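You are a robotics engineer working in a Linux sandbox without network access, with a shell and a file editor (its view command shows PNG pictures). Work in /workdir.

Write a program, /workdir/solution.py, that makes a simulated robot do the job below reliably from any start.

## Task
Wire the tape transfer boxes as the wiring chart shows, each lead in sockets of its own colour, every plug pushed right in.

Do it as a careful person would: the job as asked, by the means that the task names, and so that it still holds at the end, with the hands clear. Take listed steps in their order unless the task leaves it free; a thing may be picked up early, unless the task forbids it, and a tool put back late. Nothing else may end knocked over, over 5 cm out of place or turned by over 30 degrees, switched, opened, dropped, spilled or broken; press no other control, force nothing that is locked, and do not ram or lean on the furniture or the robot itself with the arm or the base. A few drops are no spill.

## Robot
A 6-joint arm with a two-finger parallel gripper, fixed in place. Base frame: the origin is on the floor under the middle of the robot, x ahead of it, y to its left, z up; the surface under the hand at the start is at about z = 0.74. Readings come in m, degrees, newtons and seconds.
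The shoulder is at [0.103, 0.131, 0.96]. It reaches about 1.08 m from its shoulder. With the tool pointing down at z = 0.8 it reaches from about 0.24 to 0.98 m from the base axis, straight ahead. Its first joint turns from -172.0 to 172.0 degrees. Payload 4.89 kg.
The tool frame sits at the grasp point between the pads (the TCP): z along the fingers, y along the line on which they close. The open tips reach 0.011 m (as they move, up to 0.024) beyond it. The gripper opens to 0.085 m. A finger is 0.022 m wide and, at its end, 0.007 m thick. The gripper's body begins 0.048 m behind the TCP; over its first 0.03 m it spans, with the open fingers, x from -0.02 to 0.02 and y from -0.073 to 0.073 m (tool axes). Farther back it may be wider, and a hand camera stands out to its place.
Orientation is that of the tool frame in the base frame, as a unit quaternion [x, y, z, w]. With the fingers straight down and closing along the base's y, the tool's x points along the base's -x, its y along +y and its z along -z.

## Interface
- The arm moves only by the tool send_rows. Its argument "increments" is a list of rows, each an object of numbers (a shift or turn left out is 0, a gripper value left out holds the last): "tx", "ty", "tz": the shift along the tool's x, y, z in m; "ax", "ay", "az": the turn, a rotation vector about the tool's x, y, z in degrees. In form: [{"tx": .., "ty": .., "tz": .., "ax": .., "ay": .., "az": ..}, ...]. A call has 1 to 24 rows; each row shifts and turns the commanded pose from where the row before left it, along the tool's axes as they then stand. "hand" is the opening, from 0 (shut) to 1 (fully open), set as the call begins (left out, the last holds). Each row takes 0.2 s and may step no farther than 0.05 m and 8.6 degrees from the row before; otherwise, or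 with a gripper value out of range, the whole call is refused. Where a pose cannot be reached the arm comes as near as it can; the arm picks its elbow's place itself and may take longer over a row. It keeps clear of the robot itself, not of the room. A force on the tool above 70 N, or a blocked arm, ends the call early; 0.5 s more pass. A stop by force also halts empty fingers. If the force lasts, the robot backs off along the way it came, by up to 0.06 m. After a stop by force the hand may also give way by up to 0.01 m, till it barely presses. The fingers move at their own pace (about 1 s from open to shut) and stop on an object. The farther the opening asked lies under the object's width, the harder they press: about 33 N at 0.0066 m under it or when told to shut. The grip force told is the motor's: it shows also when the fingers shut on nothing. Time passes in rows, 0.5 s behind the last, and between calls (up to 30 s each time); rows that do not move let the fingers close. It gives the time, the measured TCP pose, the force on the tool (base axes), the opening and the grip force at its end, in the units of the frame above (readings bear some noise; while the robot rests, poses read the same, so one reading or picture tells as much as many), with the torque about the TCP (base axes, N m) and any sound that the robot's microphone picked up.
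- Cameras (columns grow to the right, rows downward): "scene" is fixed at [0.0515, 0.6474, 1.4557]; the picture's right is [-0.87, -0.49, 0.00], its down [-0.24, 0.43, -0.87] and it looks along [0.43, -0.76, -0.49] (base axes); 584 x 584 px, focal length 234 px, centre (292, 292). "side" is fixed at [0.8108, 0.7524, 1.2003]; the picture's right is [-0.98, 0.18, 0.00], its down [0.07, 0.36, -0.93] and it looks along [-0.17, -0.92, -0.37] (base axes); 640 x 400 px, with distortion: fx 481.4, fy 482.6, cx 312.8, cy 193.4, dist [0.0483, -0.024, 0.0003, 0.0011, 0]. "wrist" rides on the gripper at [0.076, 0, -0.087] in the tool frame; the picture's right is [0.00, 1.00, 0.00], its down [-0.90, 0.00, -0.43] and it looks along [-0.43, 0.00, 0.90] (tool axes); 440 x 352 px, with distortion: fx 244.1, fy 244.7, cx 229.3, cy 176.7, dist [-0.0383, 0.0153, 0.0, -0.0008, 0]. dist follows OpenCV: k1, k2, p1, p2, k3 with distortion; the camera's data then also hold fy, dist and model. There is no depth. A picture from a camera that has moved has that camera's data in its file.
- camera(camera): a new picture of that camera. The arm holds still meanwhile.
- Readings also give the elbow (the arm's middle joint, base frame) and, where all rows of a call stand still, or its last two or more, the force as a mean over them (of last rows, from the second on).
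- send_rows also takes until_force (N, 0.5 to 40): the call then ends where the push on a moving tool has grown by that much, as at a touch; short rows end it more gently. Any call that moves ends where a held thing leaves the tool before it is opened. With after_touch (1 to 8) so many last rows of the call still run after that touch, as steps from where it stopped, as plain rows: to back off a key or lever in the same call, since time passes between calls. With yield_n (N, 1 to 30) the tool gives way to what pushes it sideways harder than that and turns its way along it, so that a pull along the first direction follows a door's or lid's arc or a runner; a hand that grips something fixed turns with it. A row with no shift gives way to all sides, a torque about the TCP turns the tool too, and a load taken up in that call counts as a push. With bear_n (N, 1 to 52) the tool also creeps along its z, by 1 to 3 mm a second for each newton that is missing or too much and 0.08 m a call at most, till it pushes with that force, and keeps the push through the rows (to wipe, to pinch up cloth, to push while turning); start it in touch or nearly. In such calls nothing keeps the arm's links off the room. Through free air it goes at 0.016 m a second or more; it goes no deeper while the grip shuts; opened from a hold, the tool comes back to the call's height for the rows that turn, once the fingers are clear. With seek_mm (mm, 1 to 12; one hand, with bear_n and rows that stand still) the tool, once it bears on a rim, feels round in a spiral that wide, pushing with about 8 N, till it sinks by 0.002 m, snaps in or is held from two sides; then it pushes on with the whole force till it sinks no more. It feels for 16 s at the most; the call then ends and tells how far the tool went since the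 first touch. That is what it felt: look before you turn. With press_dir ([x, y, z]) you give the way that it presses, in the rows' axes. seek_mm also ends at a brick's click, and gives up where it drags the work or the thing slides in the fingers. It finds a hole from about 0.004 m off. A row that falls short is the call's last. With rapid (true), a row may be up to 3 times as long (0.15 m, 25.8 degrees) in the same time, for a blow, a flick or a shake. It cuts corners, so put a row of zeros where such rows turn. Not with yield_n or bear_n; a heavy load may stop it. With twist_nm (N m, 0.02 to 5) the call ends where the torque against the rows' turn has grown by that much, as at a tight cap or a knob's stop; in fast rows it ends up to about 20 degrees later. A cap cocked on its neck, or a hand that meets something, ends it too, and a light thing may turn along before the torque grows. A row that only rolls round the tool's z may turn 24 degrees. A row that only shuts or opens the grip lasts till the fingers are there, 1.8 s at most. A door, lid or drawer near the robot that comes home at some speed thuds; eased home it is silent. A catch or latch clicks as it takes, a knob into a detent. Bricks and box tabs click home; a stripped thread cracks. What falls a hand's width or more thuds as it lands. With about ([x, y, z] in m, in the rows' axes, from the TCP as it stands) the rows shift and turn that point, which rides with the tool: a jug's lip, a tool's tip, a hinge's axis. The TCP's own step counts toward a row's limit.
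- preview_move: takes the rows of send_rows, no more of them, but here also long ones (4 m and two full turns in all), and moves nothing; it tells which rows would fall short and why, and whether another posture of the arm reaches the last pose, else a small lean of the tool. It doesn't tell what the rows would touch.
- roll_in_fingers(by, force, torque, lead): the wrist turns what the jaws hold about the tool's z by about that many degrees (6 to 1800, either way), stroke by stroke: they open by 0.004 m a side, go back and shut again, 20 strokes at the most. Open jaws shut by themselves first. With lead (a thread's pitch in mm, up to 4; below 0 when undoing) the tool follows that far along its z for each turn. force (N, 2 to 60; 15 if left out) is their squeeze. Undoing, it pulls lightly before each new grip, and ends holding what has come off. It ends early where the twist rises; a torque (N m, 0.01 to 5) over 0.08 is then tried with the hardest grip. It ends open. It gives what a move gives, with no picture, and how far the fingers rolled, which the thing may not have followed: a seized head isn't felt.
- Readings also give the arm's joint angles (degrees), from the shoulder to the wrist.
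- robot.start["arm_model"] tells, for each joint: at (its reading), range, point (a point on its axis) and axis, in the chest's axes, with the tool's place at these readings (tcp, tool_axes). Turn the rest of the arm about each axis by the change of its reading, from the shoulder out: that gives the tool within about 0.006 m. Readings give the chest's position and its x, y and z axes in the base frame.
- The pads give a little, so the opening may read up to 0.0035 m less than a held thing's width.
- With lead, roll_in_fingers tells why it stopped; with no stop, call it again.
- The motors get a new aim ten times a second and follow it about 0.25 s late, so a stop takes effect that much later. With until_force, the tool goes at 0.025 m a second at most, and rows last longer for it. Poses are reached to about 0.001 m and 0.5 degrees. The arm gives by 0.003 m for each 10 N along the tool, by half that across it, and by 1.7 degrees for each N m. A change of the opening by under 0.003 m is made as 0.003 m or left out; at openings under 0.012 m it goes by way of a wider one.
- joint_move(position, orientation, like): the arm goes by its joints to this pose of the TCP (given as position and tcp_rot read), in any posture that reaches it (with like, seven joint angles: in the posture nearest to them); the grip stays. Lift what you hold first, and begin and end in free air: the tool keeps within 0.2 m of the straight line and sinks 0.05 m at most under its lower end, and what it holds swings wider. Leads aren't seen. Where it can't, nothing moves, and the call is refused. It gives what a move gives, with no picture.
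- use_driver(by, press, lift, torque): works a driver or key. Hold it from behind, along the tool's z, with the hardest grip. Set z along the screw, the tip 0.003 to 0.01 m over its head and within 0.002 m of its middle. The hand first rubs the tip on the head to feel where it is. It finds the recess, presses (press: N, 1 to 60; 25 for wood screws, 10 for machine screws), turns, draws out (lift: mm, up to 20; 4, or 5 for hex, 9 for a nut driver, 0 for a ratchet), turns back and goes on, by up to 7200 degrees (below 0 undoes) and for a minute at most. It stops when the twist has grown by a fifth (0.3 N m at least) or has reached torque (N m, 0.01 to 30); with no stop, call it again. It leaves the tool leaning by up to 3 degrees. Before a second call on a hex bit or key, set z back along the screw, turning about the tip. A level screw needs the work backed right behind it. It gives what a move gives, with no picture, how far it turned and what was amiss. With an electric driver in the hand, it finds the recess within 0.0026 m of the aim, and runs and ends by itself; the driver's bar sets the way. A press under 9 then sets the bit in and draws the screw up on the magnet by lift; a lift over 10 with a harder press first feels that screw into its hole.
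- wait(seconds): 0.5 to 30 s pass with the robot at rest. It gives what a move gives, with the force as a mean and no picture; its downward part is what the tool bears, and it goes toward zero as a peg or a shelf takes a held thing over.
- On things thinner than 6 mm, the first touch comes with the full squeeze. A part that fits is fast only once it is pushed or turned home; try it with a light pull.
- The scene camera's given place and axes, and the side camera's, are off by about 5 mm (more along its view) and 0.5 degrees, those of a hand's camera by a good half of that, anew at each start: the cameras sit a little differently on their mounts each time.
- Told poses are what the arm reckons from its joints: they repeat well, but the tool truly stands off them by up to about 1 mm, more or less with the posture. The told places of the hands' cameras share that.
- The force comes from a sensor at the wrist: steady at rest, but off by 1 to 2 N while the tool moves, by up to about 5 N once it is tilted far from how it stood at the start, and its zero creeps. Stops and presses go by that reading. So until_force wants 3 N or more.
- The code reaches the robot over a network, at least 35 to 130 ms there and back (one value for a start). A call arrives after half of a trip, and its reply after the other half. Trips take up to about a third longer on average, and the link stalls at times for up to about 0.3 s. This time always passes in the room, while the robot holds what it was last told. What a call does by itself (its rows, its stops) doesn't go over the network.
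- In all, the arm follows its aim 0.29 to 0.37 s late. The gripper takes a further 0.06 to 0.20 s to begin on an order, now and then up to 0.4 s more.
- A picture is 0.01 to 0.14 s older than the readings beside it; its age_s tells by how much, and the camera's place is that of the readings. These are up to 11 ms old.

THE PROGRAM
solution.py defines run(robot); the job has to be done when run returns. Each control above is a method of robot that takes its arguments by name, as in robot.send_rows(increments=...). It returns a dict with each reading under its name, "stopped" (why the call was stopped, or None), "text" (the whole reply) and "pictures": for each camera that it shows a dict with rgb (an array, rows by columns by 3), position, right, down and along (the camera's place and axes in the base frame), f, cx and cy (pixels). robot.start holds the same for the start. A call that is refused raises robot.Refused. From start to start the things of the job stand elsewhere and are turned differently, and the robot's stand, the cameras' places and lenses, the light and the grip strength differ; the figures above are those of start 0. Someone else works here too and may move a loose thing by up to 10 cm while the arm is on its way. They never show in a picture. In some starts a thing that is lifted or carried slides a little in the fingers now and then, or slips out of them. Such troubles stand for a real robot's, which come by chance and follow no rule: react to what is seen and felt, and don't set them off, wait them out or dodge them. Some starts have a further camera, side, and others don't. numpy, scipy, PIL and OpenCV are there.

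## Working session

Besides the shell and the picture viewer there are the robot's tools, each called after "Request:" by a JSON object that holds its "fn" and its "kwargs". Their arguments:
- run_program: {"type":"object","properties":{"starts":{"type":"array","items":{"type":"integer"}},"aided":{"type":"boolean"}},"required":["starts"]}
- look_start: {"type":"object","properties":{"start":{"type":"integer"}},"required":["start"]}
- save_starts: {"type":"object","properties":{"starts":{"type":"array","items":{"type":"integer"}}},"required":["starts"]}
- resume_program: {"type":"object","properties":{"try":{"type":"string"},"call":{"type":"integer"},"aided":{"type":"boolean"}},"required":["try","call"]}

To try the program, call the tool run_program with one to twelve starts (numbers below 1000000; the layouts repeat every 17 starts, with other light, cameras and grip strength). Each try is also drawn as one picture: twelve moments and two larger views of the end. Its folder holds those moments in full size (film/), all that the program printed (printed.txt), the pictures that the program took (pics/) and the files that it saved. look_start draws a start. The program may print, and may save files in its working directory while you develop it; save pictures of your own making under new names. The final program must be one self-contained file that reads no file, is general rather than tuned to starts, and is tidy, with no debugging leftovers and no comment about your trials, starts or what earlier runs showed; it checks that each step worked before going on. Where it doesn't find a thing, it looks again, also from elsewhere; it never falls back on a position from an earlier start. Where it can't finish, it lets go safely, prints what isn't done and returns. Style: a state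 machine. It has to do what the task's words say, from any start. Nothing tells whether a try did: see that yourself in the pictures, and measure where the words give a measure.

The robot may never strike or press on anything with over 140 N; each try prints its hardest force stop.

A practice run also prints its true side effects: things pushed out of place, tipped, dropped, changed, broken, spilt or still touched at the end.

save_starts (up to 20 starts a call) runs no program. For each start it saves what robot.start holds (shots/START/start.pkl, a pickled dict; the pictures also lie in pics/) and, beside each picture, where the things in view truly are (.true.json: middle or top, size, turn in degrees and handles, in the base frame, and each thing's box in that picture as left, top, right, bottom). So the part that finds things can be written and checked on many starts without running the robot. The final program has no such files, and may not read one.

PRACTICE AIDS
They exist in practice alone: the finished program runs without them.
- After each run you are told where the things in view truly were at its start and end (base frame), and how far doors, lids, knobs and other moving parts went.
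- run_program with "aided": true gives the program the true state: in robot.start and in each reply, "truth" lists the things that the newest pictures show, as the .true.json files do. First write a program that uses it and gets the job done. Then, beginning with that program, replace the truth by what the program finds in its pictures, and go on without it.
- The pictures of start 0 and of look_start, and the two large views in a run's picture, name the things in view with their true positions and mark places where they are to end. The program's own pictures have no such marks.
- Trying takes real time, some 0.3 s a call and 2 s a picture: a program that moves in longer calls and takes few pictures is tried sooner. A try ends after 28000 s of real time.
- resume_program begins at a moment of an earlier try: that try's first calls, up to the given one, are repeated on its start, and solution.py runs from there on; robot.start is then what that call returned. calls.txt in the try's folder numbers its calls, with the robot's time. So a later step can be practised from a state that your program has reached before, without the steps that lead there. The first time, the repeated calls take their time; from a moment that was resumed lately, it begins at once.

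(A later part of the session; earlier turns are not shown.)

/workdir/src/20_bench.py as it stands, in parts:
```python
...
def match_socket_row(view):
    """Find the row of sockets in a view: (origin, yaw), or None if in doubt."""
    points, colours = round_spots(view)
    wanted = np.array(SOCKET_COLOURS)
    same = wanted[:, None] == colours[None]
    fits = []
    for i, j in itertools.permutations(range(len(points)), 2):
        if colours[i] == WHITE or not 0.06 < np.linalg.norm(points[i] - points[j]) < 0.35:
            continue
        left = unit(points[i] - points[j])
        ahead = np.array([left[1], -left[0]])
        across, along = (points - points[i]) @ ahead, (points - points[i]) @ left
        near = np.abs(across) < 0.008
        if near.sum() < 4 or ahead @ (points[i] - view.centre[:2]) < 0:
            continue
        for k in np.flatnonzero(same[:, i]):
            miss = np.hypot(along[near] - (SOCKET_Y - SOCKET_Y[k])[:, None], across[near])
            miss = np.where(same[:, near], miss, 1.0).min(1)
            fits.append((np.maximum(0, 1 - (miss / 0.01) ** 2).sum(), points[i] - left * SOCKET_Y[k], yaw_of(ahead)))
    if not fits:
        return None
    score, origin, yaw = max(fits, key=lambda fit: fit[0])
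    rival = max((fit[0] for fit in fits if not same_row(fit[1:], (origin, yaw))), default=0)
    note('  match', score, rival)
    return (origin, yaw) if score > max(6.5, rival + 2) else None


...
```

Request:
{"fn": "run_program", "kwargs": {"starts": [56,46,47,45,43,41,21,19], "aided": true}}

```text
start 56: the program ran to its end; ended at 42 s after 24 calls; force stops 0; side effects: none; picture: runs/025_start56/film.png
truly, at the start (base frame, m): yellow lead middle [0.913, 0.046, 0.745]; yellow plug middle [1.041, 0.072, 0.746], turned -85.0 degrees; yellow plug middle [1.036, 0.026, 0.746], turned -93.0 degrees; white lead middle [0.777, 0.013, 0.742]; white plug middle [0.891, -0.043, 0.746], turned -129.0 degrees; white plug middle [0.862, -0.083, 0.746], turned -129.0 degrees; red lead middle [0.897, 0.088, 0.743]; red plug middle [0.985, -0.005, 0.747], turned -145.0 degrees; red plug middle [0.943, -0.03, 0.746], turned -144.0 degrees; yellow lead middle [0.754, 0.0, 0.745]; yellow plug middle [0.829, -0.112, 0.746], turned -151.0 degrees; yellow plug middle [0.786, -0.112, 0.746], turned -149.0 degrees; white lead middle [0.599, -0.206, 0.742]; white plug middle [0.67, -0.315, 0.746], turned -153.0 degrees; white plug middle [0.628, -0.325, 0.746], turned -156.0 degrees; red lead middle [0.716, -0.102, 0.742]
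truly, at the end (base frame, m): yellow lead middle [0.913, 0.046, 0.745]; yellow plug middle [1.041, 0.072, 0.746], turned -85.0 degrees; yellow plug middle [1.036, 0.026, 0.746], turned -93.0 degrees; white lead middle [0.777, 0.013, 0.742]; white plug middle [0.891, -0.043, 0.746], turned -129.0 degrees; white plug middle [0.862, -0.083, 0.746], turned -129.0 degrees; red lead middle [0.897, 0.088, 0.743]; red plug middle [0.985, -0.005, 0.747], turned -145.0 degrees; red plug middle [0.943, -0.03, 0.746], turned -144.0 degrees; yellow lead middle [0.754, 0.0, 0.745]; yellow plug middle [0.829, -0.112, 0.746], turned -151.0 degrees; yellow plug middle [0.786, -0.112, 0.746], turned -149.0 degrees; white lead middle [0.599, -0.206, 0.742]; white plug middle [0.67, -0.315, 0.746], turned -153.0 degrees; white plug middle [0.628, -0.325, 0.746], turned -156.0 degrees; red lead middle [0.716, -0.102, 0.742]

start 46: the program ran to its end; ended at 39 s after 24 calls; force stops 0; side effects: none; picture: runs/025_start46/film.png
truly, at the start (base frame, m): yellow lead middle [0.632, 0.459, 0.742]; yellow plug middle [0.76, 0.466, 0.746], turned -97.0 degrees; yellow plug middle [0.754, 0.418, 0.746], turned -97.0 degrees; white lead middle [0.594, 0.261, 0.742]; white plug middle [0.715, 0.247, 0.746], turned -105.0 degrees; white plug middle [0.709, 0.198, 0.746], turned -110.0 degrees; red lead middle [0.618, 0.345, 0.742]; red plug middle [0.743, 0.374, 0.746], turned -87.0 degrees; red plug middle [0.744, 0.325, 0.746], turned -89.0 degrees; yellow lead middle [0.566, 0.105, 0.743]; yellow plug middle [0.695, 0.127, 0.746], turned -87.0 degrees; yellow plug middle [0.687, 0.086, 0.747], turned -85.0 degrees; white lead middle [0.601, -0.06, 0.742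]; white plug middle [0.728, -0.057, 0.746], turned -99.0 degrees; white plug middle [0.721, -0.104, 0.746], turned -100.0 degrees; red lead middle [0.639, 0.04, 0.744]
truly, at the end (base frame, m): yellow lead middle [0.632, 0.459, 0.742]; yellow plug middle [0.76, 0.466, 0.746], turned -97.0 degrees; yellow plug middle [0.754, 0.418, 0.746], turned -97.0 degrees; white lead middle [0.594, 0.261, 0.742]; white plug middle [0.715, 0.247, 0.746], turned -105.0 degrees; white plug middle [0.709, 0.198, 0.746], turned -110.0 degrees; red lead middle [0.618, 0.345, 0.742]; red plug middle [0.743, 0.374, 0.746], turned -87.0 degrees; red plug middle [0.744, 0.325, 0.746], turned -89.0 degrees; yellow lead middle [0.566, 0.105, 0.743]; yellow plug middle [0.695, 0.127, 0.746], turned -87.0 degrees; yellow plug middle [0.687, 0.086, 0.747], turned -85.0 degrees; white lead middle [0.601, -0.06, 0.742]; white plug middle [0.728, -0.057, 0.746], turned -99.0 degrees; white plug middle [0.721, -0.104, 0.746], turned -100.0 degrees; red lead middle [0.639, 0.04, 0.744]

start 47: the program ran to its end; ended at 40 s after 24 calls; force stops 0; side effects: none; picture: runs/025_start47/film.png
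truly, at the start (base frame, m): yellow lead middle [0.792, 0.097, 0.74]; yellow plug middle [0.893, 0.019, 0.746], turned -139.0 degrees; yellow plug middle [0.857, -0.013, 0.746], turned -139.0 degrees; white lead middle [0.672, -0.118, 0.742]; white plug middle [0.785, -0.177, 0.746], turned -129.0 degrees; white plug middle [0.755, -0.215, 0.746], turned -129.0 degrees; red lead middle [0.794, -0.12, 0.742]; red plug middle [0.897, -0.196, 0.746], turned -137.0 degrees; red plug middle [0.862, -0.229, 0.746], turned -137.0 degrees; yellow lead middle [0.656, -0.204, 0.742]; yellow plug middle [0.759, -0.279, 0.746], turned -137.0 degrees; yellow plug middle [0.724, -0.312, 0.746], turned -137.0 degrees; white lead middle [0.505, -0.397, 0.742]; white plug middle [0.612, -0.465, 0.746], turned -133.0 degrees; white plug middle [0.58, -0.5, 0.746], turned -134.0 degrees; red lead middle [0.59, -0.286, 0.742]
truly, at the end (base frame, m): yellow lead middle [0.792, 0.097, 0.74]; yellow plug middle [0.893, 0.019, 0.746], turned -139.0 degrees; yellow plug middle [0.857, -0.013, 0.746], turned -139.0 degrees; white lead middle [0.672, -0.118, 0.742]; white plug middle [0.785, -0.177, 0.746], turned -129.0 degrees; white plug middle [0.755, -0.215, 0.746], turned -129.0 degrees; red lead middle [0.794, -0.12, 0.742]; red plug middle [0.897, -0.196, 0.746], turned -137.0 degrees; red plug middle [0.862, -0.229, 0.746], turned -137.0 degrees; yellow lead middle [0.656, -0.204, 0.742]; yellow plug middle [0.759, -0.279, 0.746], turned -137.0 degrees; yellow plug middle [0.724, -0.312, 0.746], turned -137.0 degrees; white lead middle [0.505, -0.397, 0.742]; white plug middle [0.612, -0.465, 0.746], turned -133.0 degrees; white plug middle [0.58, -0.5, 0.746], turned -134.0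 degrees; red lead middle [0.59, -0.286, 0.742]

start 45: the program ran to its end; ended at 38 s after 24 calls; force stops 0; side effects: none; picture: runs/025_start45/film.png
truly, at the start (base frame, m): yellow lead middle [0.825, 0.115, 0.741]; yellow plug middle [0.951, 0.097, 0.746], turned -109.0 degrees; yellow plug middle [0.935, 0.052, 0.746], turned -109.0 degrees; white lead middle [0.787, -0.099, 0.742]; white plug middle [0.896, -0.165, 0.746], turned -132.0 degrees; white plug middle [0.863, -0.201, 0.746], turned -132.0 degrees; red lead middle [0.825, -0.025, 0.742]; red plug middle [0.944, -0.073, 0.746], turned -123.0 degrees; red plug middle [0.918, -0.113, 0.746], turned -123.0 degrees; yellow lead middle [0.714, -0.16, 0.744]; yellow plug middle [0.828, -0.218, 0.746], turned -122.0 degrees; yellow plug middle [0.798, -0.253, 0.746], turned -129.0 degrees; white lead middle [0.632, -0.286, 0.742]; white plug middle [0.685, -0.402, 0.746], turned -166.0 degrees; white plug middle [0.638, -0.413, 0.746], turned -166.0 degrees; red lead middle [0.658, -0.154, 0.742]
truly, at the end (base frame, m): yellow lead middle [0.825, 0.115, 0.741]; yellow plug middle [0.951, 0.097, 0.746], turned -109.0 degrees; yellow plug middle [0.935, 0.052, 0.746], turned -109.0 degrees; white lead middle [0.787, -0.099, 0.742]; white plug middle [0.896, -0.165, 0.746], turned -132.0 degrees; white plug middle [0.863, -0.201, 0.746], turned -132.0 degrees; red lead middle [0.825, -0.025, 0.742]; red plug middle [0.944, -0.073, 0.746], turned -123.0 degrees; red plug middle [0.918, -0.113, 0.746], turned -123.0 degrees; yellow lead middle [0.714, -0.16, 0.744]; yellow plug middle [0.828, -0.218, 0.746], turned -122.0 degrees; yellow plug middle [0.798, -0.253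, 0.746], turned -129.0 degrees; white lead middle [0.632, -0.286, 0.742]; white plug middle [0.685, -0.402, 0.746], turned -166.0 degrees; white plug middle [0.638, -0.413, 0.746], turned -166.0 degrees; red lead middle [0.658, -0.154, 0.742]

start 43: the program ran to its end; ended at 41 s after 24 calls; force stops 0; side effects: none; picture: runs/025_start43/film.png
truly, at the start (base frame, m): yellow lead middle [0.874, 0.303, 0.742]; yellow plug middle [0.986, 0.242, 0.746], turned -129.0 degrees; yellow plug middle [0.956, 0.205, 0.746], turned -129.0 degrees; white lead middle [0.78, 0.167, 0.742]; white plug middle [0.845, 0.058, 0.746], turned -159.0 degrees; white plug middle [0.799, 0.041, 0.746], turned -161.0 degrees; red lead middle [0.795, 0.254, 0.743]; red plug middle [0.9, 0.172, 0.746], turned -134.0 degrees; red plug middle [0.857, 0.15, 0.746], turned -136.0 degrees; yellow lead middle [0.707, 0.078, 0.742]; yellow plug middle [0.777, -0.029, 0.746], turned -157.0 degrees; yellow plug middle [0.733, -0.047, 0.746], turned -157.0 degrees; white lead middle [0.52, -0.176, 0.742]; white plug middle [0.643, -0.209, 0.746], turned -113.0 degrees; white plug middle [0.621, -0.252, 0.746], turned -118.0 degrees; red lead middle [0.576, -0.023, 0.742]
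truly, at the end (base frame, m): yellow lead middle [0.874, 0.303, 0.742]; yellow plug middle [0.986, 0.242, 0.746], turned -129.0 degrees; yellow plug middle [0.956, 0.205, 0.746], turned -129.0 degrees; white lead middle [0.78, 0.167, 0.742]; white plug middle [0.845, 0.058, 0.746], turned -159.0 degrees; white plug middle [0.799, 0.041, 0.746], turned -161.0 degrees; red lead middle [0.795, 0.254, 0.743]; red plug middle [0.9, 0.172, 0.746], turned -134.0 degrees; red plug middle [0.857, 0.15, 0.746], turned -136.0 degrees; yellow lead middle [0.707, 0.078, 0.742]; yellow plug middle [0.777, -0.029, 0.746], turned -157.0 degrees; yellow plug middle [0.733, -0.047, 0.746], turned -157.0 degrees; white lead middle [0.52, -0.176, 0.742]; white plug middle [0.643, -0.209, 0.746], turned -113.0 degrees; white plug middle [0.621, -0.252, 0.746], turned -118.0 degrees; red lead middle [0.576, -0.023, 0.742]

start 41: the program ran to its end; ended at 39 s after 24 calls; force stops 0; side effects: none; picture: runs/025_start41/film.png
truly, at the start (base frame, m): yellow lead middle [0.802, 0.281, 0.742]; yellow plug middle [0.926, 0.252, 0.746], turned -114.0 degrees; yellow plug middle [0.907, 0.208, 0.746], turned -114.0 degrees; white lead middle [0.714, 0.094, 0.742]; white plug middle [0.832, 0.045, 0.746], turned -123.0 degrees; white plug middle [0.805, 0.005, 0.746], turned -123.0 degrees; red lead middle [0.787, 0.162, 0.742]; red plug middle [0.907, 0.118, 0.746], turned -121.0 degrees; red plug middle [0.883, 0.077, 0.746], turned -121.0 degrees; yellow lead middle [0.616, 0.098, 0.742]; yellow plug middle [0.712, 0.004, 0.746], turned -139.0 degrees; yellow plug middle [0.665, -0.011, 0.746], turned -143.0 degrees; white lead middle [0.466, -0.128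, 0.744]; white plug middle [0.598, -0.128, 0.746], turned -98.0 degrees; white plug middle [0.58, -0.173, 0.746], turned -101.0 degrees; red lead middle [0.576, -0.017, 0.742]
truly, at the end (base frame, m): yellow lead middle [0.802, 0.281, 0.742]; yellow plug middle [0.926, 0.252, 0.746], turned -114.0 degrees; yellow plug middle [0.907, 0.208, 0.746], turned -114.0 degrees; white lead middle [0.714, 0.094, 0.742]; white plug middle [0.832, 0.045, 0.746], turned -123.0 degrees; white plug middle [0.805, 0.005, 0.746], turned -123.0 degrees; red lead middle [0.787, 0.162, 0.742]; red plug middle [0.907, 0.118, 0.746], turned -121.0 degrees; red plug middle [0.883, 0.077, 0.746], turned -121.0 degrees; yellow lead middle [0.616, 0.098, 0.742]; yellow plug middle [0.712, 0.004, 0.746], turned -139.0 degrees; yellow plug middle [0.665, -0.011, 0.746], turned -143.0 degrees; white lead middle [0.466, -0.128, 0.744]; white plug middle [0.598, -0.128, 0.746], turned -98.0 degrees; white plug middle [0.58, -0.173, 0.746], turned -101.0 degrees; red lead middle [0.576, -0.017, 0.742]

start 21: the program ran to its end; ended at 40 s after 24 calls; force stops 0; side effects: none; picture: runs/025_start21/film.png
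truly, at the start (base frame, m): yellow lead middle [0.719, 0.141, 0.742]; yellow plug middle [0.833, 0.083, 0.746], turned -127.0 degrees; yellow plug middle [0.804, 0.045, 0.746], turned -127.0 degrees; white lead middle [0.571, -0.001, 0.742]; white plug middle [0.687, -0.055, 0.746], turned -126.0 degrees; white plug middle [0.658, -0.094, 0.746], turned -126.0 degrees; red lead middle [0.674, 0.06, 0.742]; red plug middle [0.782, -0.009, 0.746], turned -134.0 degrees; red plug middle [0.749, -0.044, 0.746], turned -134.0 degrees; yellow lead middle [0.519, -0.076, 0.742]; yellow plug middle [0.622, -0.152, 0.746], turned -137.0 degrees; yellow plug middle [0.587, -0.184, 0.746], turned -137.0 degrees; white lead middle [0.391, -0.226, 0.742]; white plug middle [0.468, -0.328, 0.746], turned -154.0 degrees; white plug middle [0.424, -0.349, 0.746], turned -154.0 degrees; red lead middle [0.466, -0.202, 0.742]
truly, at the end (base frame, m): yellow lead middle [0.719, 0.141, 0.742]; yellow plug middle [0.833, 0.083, 0.746], turned -127.0 degrees; yellow plug middle [0.804, 0.045, 0.746], turned -127.0 degrees; white lead middle [0.571, -0.001, 0.742]; white plug middle [0.687, -0.055, 0.746], turned -126.0 degrees; white plug middle [0.658, -0.094, 0.746], turned -126.0 degrees; red lead middle [0.674, 0.06, 0.742]; red plug middle [0.782, -0.009, 0.746], turned -134.0 degrees; red plug middle [0.749, -0.044, 0.746], turned -134.0 degrees; yellow lead middle [0.519, -0.076, 0.742]; yellow plug middle [0.622, -0.152, 0.746], turned -137.0 degrees; yellow plug middle [0.587, -0.184, 0.746], turned -137.0 degrees; white lead middle [0.391, -0.226, 0.742]; white plug middle [0.468, -0.328, 0.746], turned -154.0 degrees; white plug middle [0.424, -0.349, 0.746], turned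 -154.0 degrees; red lead middle [0.466, -0.202, 0.742]

start 19: the program ran to its end; ended at 39 s after 24 calls; force stops 0; side effects: none; picture: runs/025_start19/film.png
truly, at the start (base frame, m): yellow lead middle [0.795, 0.169, 0.741]; yellow plug middle [0.86, 0.059, 0.746], turned -161.0 degrees; yellow plug middle [0.814, 0.043, 0.746], turned -161.0 degrees; white lead middle [0.523, -0.054, 0.742]; white plug middle [0.631, -0.121, 0.746], turned -133.0 degrees; white plug middle [0.595, -0.16, 0.746], turned -134.0 degrees; red lead middle [0.666, 0.063, 0.742]; red plug middle [0.777, -0.001, 0.746], turned -131.0 degrees; red plug middle [0.745, -0.037, 0.746], turned -131.0 degrees; yellow lead middle [0.634, -0.134, 0.743]; yellow plug middle [0.75, -0.186, 0.746], turned -124.0 degrees; yellow plug middle [0.723, -0.226, 0.746], turned -124.0 degrees; white lead middle [0.416, -0.325, 0.742]; white plug middle [0.532, -0.377, 0.746], turned -125.0 degrees; white plug middle [0.505, -0.416, 0.746], turned -125.0 degrees; red lead middle [0.503, -0.172, 0.742]
truly, at the end (base frame, m): yellow lead middle [0.795, 0.169, 0.741]; yellow plug middle [0.86, 0.059, 0.746], turned -161.0 degrees; yellow plug middle [0.814, 0.043, 0.746], turned -161.0 degrees; white lead middle [0.523, -0.054, 0.742]; white plug middle [0.631, -0.121, 0.746], turned -133.0 degrees; white plug middle [0.595, -0.16, 0.746], turned -134.0 degrees; red lead middle [0.666, 0.063, 0.742]; red plug middle [0.777, -0.001, 0.746], turned -131.0 degrees; red plug middle [0.745, -0.037, 0.746], turned -131.0 degrees; yellow lead middle [0.634, -0.134, 0.743]; yellow plug middle [0.75, -0.186, 0.746], turned -124.0 degrees; yellow plug middle [0.723,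 -0.226, 0.746], turned -124.0 degrees; white lead middle [0.416, -0.325, 0.742]; white plug middle [0.532, -0.377, 0.746], turned -125.0 degrees; white plug middle [0.505, -0.416, 0.746], turned -125.0 degrees; red lead middle [0.503, -0.172, 0.742]
```

```bash
cd /workdir && for r in runs/025_*; do echo $r; grep -v real $r/log.txt | awk '/match/{printf "%.1f/%.1f ",$2,$3} /^row/{printf "[%s %s %s] ",$2,substr($3,1,1),($4=="None"?"-":$4 $5 $6 $7)}END{print ""}'; done
```

```text
runs/025_start19
13.4/3.9 [-25 T ([0.63-0.39]-45.13)] 11.4/4.5 [-8 T ([0.63-0.39]-44.77)] 11.6/4.8 [-42 T ([0.63-0.39]-45)] 4.9/3.5 [10 T -] 7.0/5.4 [-58 T -] 3.3/3.1 [26 T -] 14.2/4.7 [-25 T ([0.63-0.39]-45.07)] 10.3/4.9 [-8 T ([0.63-0.39]-45.36)] 9.8/3.8 [-42 T ([0.63-0.39]-45.02)] 5.5/3.6 [10 T -] 5.1/4.1 [-58 T -] 2.9/2.9 [26 T -] 
runs/025_start21
14.1/4.7 [-25 T ([0.59-0.34]-45.33)] 11.5/4.8 [-8 T ([0.59-0.34]-45.18)] 10.8/5.4 [-42 T ([0.59-0.34]-45.16)] 6.6/3.8 [10 T ([0.59-0.35]-44.63)] 5.6/4.2 [-58 T -] 3.0/3.0 [26 T -] 13.6/5.0 [-25 T ([0.59-0.34]-45.43)] 10.1/4.8 [-8 T ([0.59-0.34]-45.29)] 9.4/4.2 [-42 T ([0.59-0.34]-45.11)] 5.7/3.8 [10 T -] 4.9/4.0 [-58 T -] 4.2/3.3 [26 T -] 
runs/025_start41
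11.7/4.1 [-25 T ([0.7-0.17]-45.07)] 12.6/3.8 [-8 T ([0.7-0.17]-44.8)] 5.7/3.8 [-42 T -] 11.5/4.8 [10 T ([0.7-0.17]-44.99)] 4.3/3.9 [-58 T -] 4.8/2.9 [26 T -] 10.5/4.3 [-25 T ([0.7-0.17]-44.94)] 11.5/3.9 [-8 T ([0.7-0.17]-45.07)] 4.3/3.4 [-42 T -] 10.4/4.9 [10 T ([0.7-0.17]-45.18)] 4.4/3.7 [-58 T -] 4.7/3.5 [26 T -] 
runs/025_start43
12.0/4.2 [-25 T ([0.74-0.21]-44.99)] 13.0/4.6 [-8 T ([0.74-0.21]-45.25)] 6.4/3.7 [-42 T -] 9.7/3.8 [10 T ([0.74-0.21]-45.12)] 4.9/4.4 [-58 T -] 4.9/3.6 [26 T -] 11.2/3.9 [-25 T ([0.74-0.21]-45.18)] 12.3/4.1 [-8 T ([0.74-0.21]-45.12)] 5.6/3.7 [-42 T -] 9.3/4.8 [10 T ([0.74-0.21]-45.2)] 3.8/3.7 [-58 T -] 4.6/3.6 [26 T -] 
runs/025_start45
10.5/4.6 [-25 T ([0.76-0.38]-44.83)] 12.3/3.9 [-8 T ([0.77-0.39]-44.79)] 9.3/4.6 [-42 T ([0.76-0.38]-44.87)] 6.0/3.6 [10 T -] 4.9/4.2 [-58 T -] 3.9/3.7 [26 T -] 12.8/4.2 [-25 T ([0.76-0.38]-44.72)] 12.1/4.8 [-8 T ([0.77-0.39]-44.8)] 9.4/5.0 [-42 T ([0.76-0.38]-44.68)] 3.9/3.8 [10 T -] 4.0/4.0 [-58 T -] 3.1/2.9 [26 T -] 
runs/025_start46
7.1/4.0 [-25 T ([0.8-0.03]0.1803)] 11.6/3.9 [-8 T ([0.81-0.03]0.2589)] 3.6/3.6 [-42 T -] 11.7/3.7 [10 T ([0.81-0.03]0.7443)] 4.1/3.3 [-58 T -] 10.1/4.5 [26 T ([0.82-0.03]0.7883)] 5.8/4.2 [-25 T -] 11.5/4.1 [-8 T ([0.81-0.03]0.3023)] 3.7/3.6 [-42 T -] 13.3/4.5 [10 T ([0.81-0.03]0.5222)] 3.4/3.4 [-58 T -] 9.4/4.7 [26 T ([0.82-0.04]0.5044)] 
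runs/025_start47
10.6/3.8 [-25 T ([0.69-0.45]-45.51)] 9.0/3.8 [-8 T ([0.69-0.45]-45.44)] 10.3/6.3 [-42 T ([0.69-0.45]-45.44)] 5.3/3.9 [10 T -] 6.5/3.8 [-58 T -] 3.7/3.0 [26 T -] 11.5/5.6 [-25 T ([0.69-0.45]-45.04)] 9.2/3.7 [-8 T ([0.69-0.45]-45.12)] 10.9/5.8 [-42 T ([0.69-0.45]-45.44)] 3.9/3.6 [10 T -] 5.8/4.9 [-58 T -] 3.7/2.9 [26 T -] 
runs/025_start56
8.0/3.9 [-25 T ([0.76-0.31]-45.48)] 8.2/4.7 [-8 T ([0.76-0.31]-45.39)] 7.0/4.5 [-42 T ([0.76-0.31]-45.36)] 4.8/4.0 [10 T -] 4.9/3.8 [-58 T -] 3.5/3.5 [26 T -] 9.8/4.6 [-25 T ([0.76-0.31]-45.24)] 9.6/4.3 [-8 T ([0.76-0.31]-45.33)] 6.9/4.0 [-42 T ([0.76-0.31]-45.06)] 5.1/3.6 [10 T -] 4.3/4.0 [-58 T -] 3.7/3.6 [26 T -] 
```

```bash
cd /workdir && sed -i 's/score > max(6.5, rival + 2)/score > max(5.5, rival + 1.5)/' src/20_bench.py && ./build.sh && rm -rf runs/025* runs/019* runs/02[0-4]* runs/008* runs/009* && cat dev/lg.py
```

```text
import sys,re
# lg.py run [from_round to_round] [v] : compact log by rounds
run=sys.argv[1]; a=[x for x in sys.argv[2:] if x.isdigit()]; v='v' in sys.argv
lo,hi=(int(a[0]),int(a[-1])) if a else (0,999)
R=[[]]
for l in open(f'/workdir/runs/{run}/log.txt'):
    l=l.rstrip()
    if l.startswith('survey'): R.append([])
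    R[-1].append(l)
for i,r in enumerate(R):
    i-=1
    if i<0:
        if not a: print([x[:150] for x in r if x.startswith('cal')], sum(x.startswith('chart') for x in r))
        continue
    if not lo<=i<=hi: continue
    if v:
        print('---',i)
        for l in r:
            if not re.match(r'(plan|inspect|take|carry|insert|let_go|held|shift) ',l): print(re.sub(r'\s+',' ',l)[:330])
        continue
    o=[f'{i}:n{r[0].split()[-1]}']
    for l in r:
        w=l.split()
        if w[0]=='doubt': o.append('DOUBT')
        if w[0]=='moves': o.append(re.findall(r'\(\(([^)]*)\)',l)[0])
        if w[0]=='plug':
            s=w[-1].strip(')'); o.append('s'+s[:4])
        if w[0]=='grasp': o.append(('CORD' if w[2]=='True' else 'sq' if w[1]=='True' else 'ASKEW')+('' if w[5]!='None' else ' WAY')+f' c{float(w[4]):.1f} a{float(w[-2]):.0f} y{float(w[-1]):.0f}')
        if w[0]=='unplugged': o.append(l)
        if w[0]=='blocked': o.append('BLOCKED')
        if w[0]=='touch': o.append(f't{float(w[2]):.1f}' if w[1]=='True' else 'NOTOUCH')
        if w[0]=='grip': o.append('g'+w[1])
        if w[0]=='carried' and (w[1]!='True' or w[2]!='0'): o.append(f'carried{w[1][0]} roll{w[2]}')
        if w[0] in('enter','seek','push'): o.append(w[0][0 if w[0]!='seek' else slice(0,4)]+re.findall(r'\[\s*(\S+)',l)[0][:4])
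        if w[0]=='felt': o.append(f'F{float(w[1]):.0f}')
        if w[0]=='spot': o.append('SPOT '+' '.join(f'{float(x):.0f}' for x in re.findall(r'-?[\d.]+',l)[:2])+f' y{w[-2]}'+' hop'*(w[-1]=='True'))
        if w[0]=='press' and 'home' in l: o.append(f'PRESS{w[1]} home{w[3][0]} snap{w[5][0]}')
        if w[0]=='shifted' and w[1]!='None': o.append('SNAG')
        if w[0] in('done','real','finish'): o.append(l)
    print(' '.join(o))
```

Request:
{"fn": "run_program", "kwargs": {"starts": [56,57,60,61,62,64,65,71,75]}}

```text
start 56: the program ran to its end; ended at 1003 s after 521 calls; force stops 0; side effects: none; picture: runs/026_start56/film.png
truly, at the start (base frame, m): yellow lead middle [0.913, 0.046, 0.745]; yellow plug middle [1.041, 0.072, 0.746], turned -85.0 degrees; yellow plug middle [1.036, 0.026, 0.746], turned -93.0 degrees; white lead middle [0.777, 0.013, 0.742]; white plug middle [0.891, -0.043, 0.746], turned -129.0 degrees; white plug middle [0.862, -0.083, 0.746], turned -129.0 degrees; red lead middle [0.897, 0.088, 0.743]; red plug middle [0.985, -0.005, 0.747], turned -145.0 degrees; red plug middle [0.943, -0.03, 0.746], turned -144.0 degrees; yellow lead middle [0.754, 0.0, 0.745]; yellow plug middle [0.829, -0.112, 0.746], turned -151.0 degrees; yellow plug middle [0.786, -0.112, 0.746], turned -149.0 degrees; white lead middle [0.599, -0.206, 0.742]; white plug middle [0.67, -0.315, 0.746], turned -153.0 degrees; white plug middle [0.628, -0.325, 0.746], turned -156.0 degrees; red lead middle [0.716, -0.102, 0.742]
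truly, at the end (base frame, m): yellow lead middle [0.954, 0.052, 0.758]; yellow plug middle [1.094, 0.028, 0.78], turned -135.0 degrees; yellow plug middle [0.973, -0.093, 0.78], turned -135.0 degrees; white lead middle [0.899, -0.017, 0.761]; white plug middle [1.063, -0.003, 0.78], turned -135.0 degrees; white plug middle [0.898, -0.168, 0.78], turned -135.0 degrees; red lead middle [0.898, -0.041, 0.762]; red plug middle [1.032, -0.034, 0.78], turned -135.0 degrees; red plug middle [0.867, -0.199, 0.78], turned -136.0 degrees; yellow lead middle [0.776, -0.141, 0.761]; yellow plug middle [0.942, -0.125, 0.78], turned -135.0 degrees; yellow plug middle [0.762, -0.305, 0.78], turned -135.0 degrees; white lead middle [0.69, -0.209, 0.76]; white plug middle [0.836, -0.231, 0.78], turned -135.0 degrees; white plug middle [0.73, -0.336, 0.78], turned -135.0 degrees; red lead middle [0.673, -0.225, 0.76]
Done: all leads are plugged in as the chart shows.

start 57: the program ran to its end; ended at 1066 s after 579 calls; force stops 0; side effects: none; picture: runs/026_start57/film.png
truly, at the start (base frame, m): yellow lead middle [0.879, 0.198, 0.742]; yellow plug middle [0.989, 0.134, 0.746], turned -131.0 degrees; yellow plug middle [0.958, 0.098, 0.746], turned -131.0 degrees; white lead middle [0.752, 0.158, 0.746]; white plug middle [0.816, 0.061, 0.746], turned 41.0 degrees; white plug middle [0.773, 0.031, 0.747], turned 5.0 degrees; red lead middle [0.783, 0.078, 0.742]; red plug middle [0.905, 0.046, 0.746], turned -119.0 degrees; red plug middle [0.886, 0.001, 0.746], turned -112.0 degrees; yellow lead middle [0.639, 0.008, 0.742]; yellow plug middle [0.756, -0.042, 0.746], turned -124.0 degrees; yellow plug middle [0.729, -0.082, 0.746], turned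 -124.0 degrees; white lead middle [0.564, -0.158, 0.742]; white plug middle [0.648, -0.254, 0.746], turned -150.0 degrees; white plug middle [0.606, -0.278, 0.746], turned -150.0 degrees; red lead middle [0.575, -0.039, 0.742]
truly, at the end (base frame, m): yellow lead middle [0.88, 0.122, 0.759]; yellow plug middle [1.024, 0.099, 0.78], turned -135.0 degrees; yellow plug middle [0.902, -0.022, 0.78], turned -135.0 degrees; white lead middle [0.846, 0.048, 0.77]; white plug middle [0.993, 0.068, 0.78], turned 45.0 degrees; white plug middle [0.827, -0.097, 0.78], turned 45.0 degrees; red lead middle [0.802, 0.032, 0.758]; red plug middle [0.962, 0.037, 0.78], turned -135.0 degrees; red plug middle [0.796, -0.129, 0.78], turned -135.0 degrees; yellow lead middle [0.705, -0.069, 0.762]; yellow plug middle [0.871, -0.054, 0.78], turned -135.0 degrees; yellow plug middle [0.691, -0.234, 0.78], turned -135.0 degrees; white lead middle [0.619, -0.139, 0.76]; white plug middle [0.765, -0.16, 0.78], turned -135.0 degrees; white plug middle [0.659, -0.265, 0.78], turned -135.0 degrees; red lead middle [0.602, -0.154, 0.76]
Done: all leads are plugged in as the chart shows.

start 60: the program ran to its end; ended at 1147 s after 625 calls; force stops 0; side effects: none; picture: runs/026_start60/film.png
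truly, at the start (base frame, m): yellow lead middle [0.874, 0.303, 0.742]; yellow plug middle [0.986, 0.242, 0.746], turned -129.0 degrees; yellow plug middle [0.956, 0.205, 0.746], turned -129.0 degrees; white lead middle [0.78, 0.167, 0.742]; white plug middle [0.845, 0.058, 0.746], turned -159.0 degrees; white plug middle [0.799, 0.041, 0.746], turned -161.0 degrees; red lead middle [0.795, 0.254, 0.743]; red plug middle [0.9, 0.172, 0.746], turned -134.0 degrees; red plug middle [0.857, 0.15, 0.746], turned -136.0 degrees; yellow lead middle [0.707, 0.078, 0.742]; yellow plug middle [0.777, -0.029, 0.746], turned -157.0 degrees; yellow plug middle [0.733, -0.047, 0.746], turned -157.0 degrees; white lead middle [0.52, -0.176, 0.742]; white plug middle [0.643, -0.209, 0.746], turned -113.0 degrees; white plug middle [0.621, -0.252, 0.746], turned -118.0 degrees; red lead middle [0.576, -0.023, 0.742]
truly, at the end (base frame, m): yellow lead middle [0.913, 0.156, 0.761]; yellow plug middle [1.058, 0.134, 0.78], turned -134.0 degrees; yellow plug middle [0.938, 0.013, 0.78], turned -135.0 degrees; white lead middle [0.866, 0.092, 0.759]; white plug middle [1.028, 0.103, 0.78], turned -134.0 degrees; white plug middle [0.863, -0.062, 0.78], turned -135.0 degrees; red lead middle [0.844, 0.074, 0.761]; red plug middle [0.997, 0.072, 0.78], turned -135.0 degrees; red plug middle [0.832, -0.093, 0.78], turned -135.0 degrees; yellow lead middle [0.741, -0.035, 0.759]; yellow plug middle [0.906, -0.019, 0.78], turned -135.0 degrees; yellow plug middle [0.726, -0.199, 0.78], turned -135.0 degrees; white lead middle [0.65, -0.16, 0.769]; white plug middle [0.8, -0.125, 0.78], turned -134.0 degrees; white plug middle [0.695, -0.23, 0.78], turned -135.0 degrees; red lead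 middle [0.628, -0.214, 0.772]
Done: all leads are plugged in as the chart shows.

start 61: the program ran to its end; ended at 1272 s after 663 calls; force stops 0; side effects: none; picture: runs/026_start61/film.png
truly, at the start (base frame, m): yellow lead middle [0.74, 0.098, 0.744]; yellow plug middle [0.861, 0.058, 0.746], turned -120.0 degrees; yellow plug middle [0.837, 0.013, 0.747], turned -119.0 degrees; white lead middle [0.59, -0.017, 0.742]; white plug middle [0.703, -0.077, 0.746], turned -129.0 degrees; white plug middle [0.672, -0.114, 0.746], turned -129.0 degrees; red lead middle [0.826, 0.042, 0.742]; red plug middle [0.899, -0.063, 0.746], turned -156.0 degrees; red plug middle [0.855, -0.082, 0.746], turned -156.0 degrees; yellow lead middle [0.445, -0.134, 0.743]; yellow plug middle [0.557, -0.194, 0.746], turned -130.0 degrees; yellow plug middle [0.526, -0.232, 0.746], turned -129.0 degrees; white lead middle [0.479, -0.311, 0.742]; white plug middle [0.584, -0.38, 0.746], turned -132.0 degrees; white plug middle [0.552, -0.416, 0.746], turned -133.0 degrees; red lead middle [0.52, -0.174, 0.742]
truly, at the end (base frame, m): yellow lead middle [0.8, -0.05, 0.762]; yellow plug middle [0.953, -0.043, 0.78], turned -135.0 degrees; yellow plug middle [0.831, -0.164, 0.78], turned -135.0 degrees; white lead middle [0.756, -0.089, 0.761]; white plug middle [0.922, -0.074, 0.78], turned -134.0 degrees; white plug middle [0.757, -0.239, 0.78], turned -135.0 degrees; red lead middle [0.741, -0.102, 0.76]; red plug middle [0.891, -0.105, 0.78], turned -135.0 degrees; red plug middle [0.726, -0.27, 0.78], turned -135.0 degrees; yellow lead middle [0.636, -0.21, 0.763]; yellow plug middle [0.8, -0.195, 0.78], turned -135.0 degrees; yellow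 plug middle [0.62, -0.376, 0.78], turned -135.0 degrees; white lead middle [0.55, -0.278, 0.759]; white plug middle [0.694, -0.301, 0.78], turned -135.0 degrees; white plug middle [0.589, -0.407, 0.78], turned -135.0 degrees; red lead middle [0.535, -0.293, 0.76]
Done: all leads are plugged in as the chart shows.

start 62: the program ran to its end; ended at 999 s after 533 calls; force stops 0; side effects: none; picture: runs/026_start62/film.png
truly, at the start (base frame, m): yellow lead middle [0.825, 0.115, 0.741]; yellow plug middle [0.951, 0.097, 0.746], turned -109.0 degrees; yellow plug middle [0.935, 0.052, 0.746], turned -109.0 degrees; white lead middle [0.787, -0.099, 0.742]; white plug middle [0.896, -0.165, 0.746], turned -132.0 degrees; white plug middle [0.863, -0.201, 0.746], turned -132.0 degrees; red lead middle [0.825, -0.025, 0.742]; red plug middle [0.944, -0.073, 0.746], turned -123.0 degrees; red plug middle [0.918, -0.113, 0.746], turned -123.0 degrees; yellow lead middle [0.714, -0.16, 0.744]; yellow plug middle [0.828, -0.218, 0.746], turned -122.0 degrees; yellow plug middle [0.798, -0.253, 0.746], turned -129.0 degrees; white lead middle [0.632, -0.286, 0.742]; white plug middle [0.685, -0.402, 0.746], turned -166.0 degrees; white plug middle [0.638, -0.413, 0.746], turned -166.0 degrees; red lead middle [0.658, -0.154, 0.742]
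truly, at the end (base frame, m): yellow lead middle [0.95, -0.021, 0.76]; yellow plug middle [1.095, -0.043, 0.78], turned -135.0 degrees; yellow plug middle [0.973, -0.164, 0.78], turned -135.0 degrees; white lead middle [0.898, -0.085, 0.761]; white plug middle [1.063, -0.074, 0.78], turned -134.0 degrees; white plug middle [0.898, -0.239, 0.78], turned -135.0 degrees; red lead middle [0.879, -0.105, 0.76]; red plug middle [1.032, -0.105, 0.78], turned -135.0 degrees; red plug middle [0.867, -0.27, 0.78], turned -135.0 degrees; yellow lead middle [0.778, -0.21, 0.762]; yellow plug middle [0.942, -0.195, 0.78], turned -135.0 degrees; yellow plug middle [0.762, -0.376, 0.78], turned -135.0 degrees; white lead middle [0.689, -0.281, 0.761]; white plug middle [0.836, -0.301, 0.78], turned -135.0 degrees; white plug middle [0.73, -0.407, 0.78], turned -135.0 degrees; red lead middle [0.673, -0.296, 0.759]
Done: all leads are plugged in as the chart shows.

start 64: the program ran to its end; ended at 1124 s after 629 calls; force stops 0; side effects: none; picture: runs/026_start64/film.png
truly, at the start (base frame, m): yellow lead middle [0.792, 0.097, 0.74]; yellow plug middle [0.893, 0.019, 0.746], turned -139.0 degrees; yellow plug middle [0.857, -0.013, 0.746], turned -139.0 degrees; white lead middle [0.672, -0.118, 0.742]; white plug middle [0.785, -0.177, 0.746], turned -129.0 degrees; white plug middle [0.755, -0.215, 0.746], turned -129.0 degrees; red lead middle [0.794, -0.12, 0.742]; red plug middle [0.897, -0.196, 0.746], turned -137.0 degrees; red plug middle [0.862, -0.229, 0.746], turned -137.0 degrees; yellow lead middle [0.656, -0.204, 0.742]; yellow plug middle [0.759, -0.279, 0.746], turned -137.0 degrees; yellow plug middle [0.724, -0.312,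 0.746], turned -137.0 degrees; white lead middle [0.505, -0.397, 0.742]; white plug middle [0.612, -0.465, 0.746], turned -133.0 degrees; white plug middle [0.58, -0.5, 0.746], turned -134.0 degrees; red lead middle [0.59, -0.286, 0.742]
truly, at the end (base frame, m): yellow lead middle [0.878, -0.092, 0.76]; yellow plug middle [1.024, -0.113, 0.78], turned -135.0 degrees; yellow plug middle [0.902, -0.235, 0.78], turned -135.0 degrees; white lead middle [0.827, -0.156, 0.761]; white plug middle [0.993, -0.145, 0.78], turned -134.0 degrees; white plug middle [0.827, -0.31, 0.78], turned -135.0 degrees; red lead middle [0.808, -0.176, 0.76]; red plug middle [0.962, -0.176, 0.78], turned -135.0 degrees; red plug middle [0.796, -0.341, 0.78], turned -135.0 degrees; yellow lead middle [0.706, -0.281, 0.762]; yellow plug middle [0.871, -0.266, 0.78], turned -135.0 degrees; yellow plug middle [0.691, -0.446, 0.78], turned -135.0 degrees; white lead middle [0.622, -0.346, 0.761]; white plug middle [0.765, -0.372, 0.78], turned -135.0 degrees; white plug middle [0.66, -0.477, 0.78], turned -135.0 degrees; red lead middle [0.606, -0.365, 0.759]
Done: all leads are plugged in as the chart shows.

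start 65: the program ran to its end; ended at 1226 s after 649 calls; force stops 0; side effects: none; picture: runs/026_start65/film.png
truly, at the start (base frame, m): yellow lead middle [0.825, 0.038, 0.744]; yellow plug middle [0.936, -0.024, 0.746], turned -128.0 degrees; yellow plug middle [0.905, -0.059, 0.746], turned -138.0 degrees; white lead middle [0.712, -0.205, 0.742]; white plug middle [0.84, -0.201, 0.746], turned -99.0 degrees; white plug middle [0.832, -0.249, 0.746], turned -99.0 degrees; red lead middle [0.777, -0.008, 0.744]; red plug middle [0.869, -0.09, 0.746], turned -144.0 degrees; red plug middle [0.836, -0.126, 0.746], turned -141.0 degrees; yellow lead middle [0.55, -0.192, 0.742]; yellow plug middle [0.642, -0.28, 0.746], turned -144.0 degrees; yellow plug middle [0.603, -0.308, 0.746], turned -144.0 degrees; white lead middle [0.525, -0.352, 0.742]; white plug middle [0.626, -0.429, 0.746], turned -138.0 degrees; white plug middle [0.59, -0.461, 0.746], turned -138.0 degrees; red lead middle [0.626, -0.264, 0.742]
truly, at the end (base frame, m): yellow lead middle [0.885, -0.086, 0.76]; yellow plug middle [1.024, -0.113, 0.78], turned -135.0 degrees; yellow plug middle [0.902, -0.235, 0.78], turned -135.0 degrees; white lead middle [0.829, -0.155, 0.761]; white plug middle [0.993, -0.145, 0.78], turned -134.0 degrees; white plug middle [0.827, -0.31, 0.78], turned -135.0 degrees; red lead middle [0.811, -0.172, 0.76]; red plug middle [0.962, -0.176, 0.78], turned -135.0 degrees; red plug middle [0.796, -0.341, 0.78], turned -136.0 degrees; yellow lead middle [0.707, -0.28, 0.761]; yellow plug middle [0.871, -0.266, 0.78], turned -135.0 degrees; yellow plug middle [0.691, -0.446, 0.78], turned -135.0 degrees; white lead middle [0.62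, -0.348, 0.762]; white plug middle [0.765, -0.372, 0.78], turned -135.0 degrees; white plug middle [0.66, -0.477, 0.78], turned -135.0 degrees; red lead middle [0.605, -0.364, 0.761]
Done: all leads are plugged in as the chart shows.

start 71: the program ran to its end; ended at 3018 s after 1838 calls; force stops 0; side effects: none; picture: runs/026_start71/film.png
truly, at the start (base frame, m): yellow lead middle [0.786, 0.23, 0.744]; yellow plug middle [0.911, 0.208, 0.746], turned -113.0 degrees; yellow plug middle [0.9, 0.177, 0.746], turned -102.0 degrees; white lead middle [0.685, 0.071, 0.744]; white plug middle [0.801, 0.02, 0.746], turned -124.0 degrees; white plug middle [0.775, -0.019, 0.746], turned -126.0 degrees; red lead middle [0.834, 0.145, 0.743]; red plug middle [0.946, 0.072, 0.746], turned -128.0 degrees; red plug middle [0.907, 0.048, 0.746], turned -130.0 degrees; yellow lead middle [0.639, 0.079, 0.745]; yellow plug middle [0.683, -0.033, 0.746], turned -167.0 degrees; yellow plug middle [0.642, -0.054, 0.746], turned -169.0 degrees; white lead middle [0.492, -0.213, 0.742]; white plug middle [0.613, -0.253, 0.746], turned -119.0 degrees; white plug middle [0.59, -0.295, 0.746], turned -119.0 degrees; red lead middle [0.619, -0.067, 0.742]
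truly, at the end (base frame, m): yellow lead middle [0.868, 0.058, 0.766]; yellow plug middle [1.024, 0.099, 0.78], turned -134.0 degrees; yellow plug middle [0.902, -0.022, 0.78], turned -136.0 degrees; white lead middle [0.825, -0.002, 0.772]; white plug middle [0.992, 0.068, 0.78], turned -133.0 degrees; white plug middle [0.827, -0.098, 0.78], turned -134.0 degrees; red lead middle [0.83, 0.008, 0.772]; red plug middle [0.962, 0.037, 0.78], turned 46.0 degrees; red plug middle [0.796, -0.129, 0.78], turned 45.0 degrees; yellow lead middle [0.734, -0.111, 0.777]; yellow plug middle [0.691, -0.234, 0.78], turned -137.0 degrees; yellow plug middle [0.871, -0.054, 0.78], turned -134.0 degrees; white lead middle [0.641, -0.119, 0.757]; white plug middle [0.765, -0.159, 0.78], turned -136.0 degrees; white plug middle [0.66, -0.265, 0.78], turned -135.0 degrees; red lead middle [0.589, -0.129, 0.757]
Not done: sockets [9], counted from the left, have no plug pushed right in.

start 75: the program ran to its end; ended at 1322 s after 660 calls; force stops 0; side effects: none; picture: runs/026_start75/film.png
truly, at the start (base frame, m): yellow lead middle [0.802, 0.281, 0.742]; yellow plug middle [0.926, 0.252, 0.746], turned -114.0 degrees; yellow plug middle [0.907, 0.208, 0.746], turned -114.0 degrees; white lead middle [0.714, 0.093, 0.742]; white plug middle [0.832, 0.045, 0.746], turned -123.0 degrees; white plug middle [0.805, 0.005, 0.746], turned -123.0 degrees; red lead middle [0.787, 0.162, 0.742]; red plug middle [0.907, 0.118, 0.746], turned -121.0 degrees; red plug middle [0.883, 0.077, 0.746], turned -121.0 degrees; yellow lead middle [0.616, 0.098, 0.742]; yellow plug middle [0.712, 0.004, 0.746], turned -139.0 degrees; yellow plug middle [0.665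, -0.011, 0.746], turned -143.0 degrees; white lead middle [0.466, -0.128, 0.744]; white plug middle [0.598, -0.128, 0.746], turned -98.0 degrees; white plug middle [0.58, -0.173, 0.746], turned -101.0 degrees; red lead middle [0.576, -0.017, 0.742]
truly, at the end (base frame, m): yellow lead middle [0.884, 0.195, 0.759]; yellow plug middle [1.024, 0.17, 0.78], turned -135.0 degrees; yellow plug middle [0.902, 0.048, 0.78], turned -135.0 degrees; white lead middle [0.828, 0.127, 0.761]; white plug middle [0.993, 0.138, 0.78], turned -135.0 degrees; white plug middle [0.827, -0.027, 0.78], turned -135.0 degrees; red lead middle [0.811, 0.11, 0.76]; red plug middle [0.962, 0.107, 0.78], turned -135.0 degrees; red plug middle [0.796, -0.058, 0.78], turned -135.0 degrees; yellow lead middle [0.706, 0.002, 0.761]; yellow plug middle [0.871, 0.017, 0.78], turned -135.0 degrees; yellow plug middle [0.691, -0.163, 0.78], turned -135.0 degrees; white lead middle [0.61, -0.089, 0.766]; white plug middle [0.765, -0.089, 0.78], turned -134.0 degrees; white plug middle [0.66, -0.195, 0.78], turned -134.0 degrees; red lead middle [0.597, -0.087, 0.761]
Done: all leads are plugged in as the chart shows.
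```

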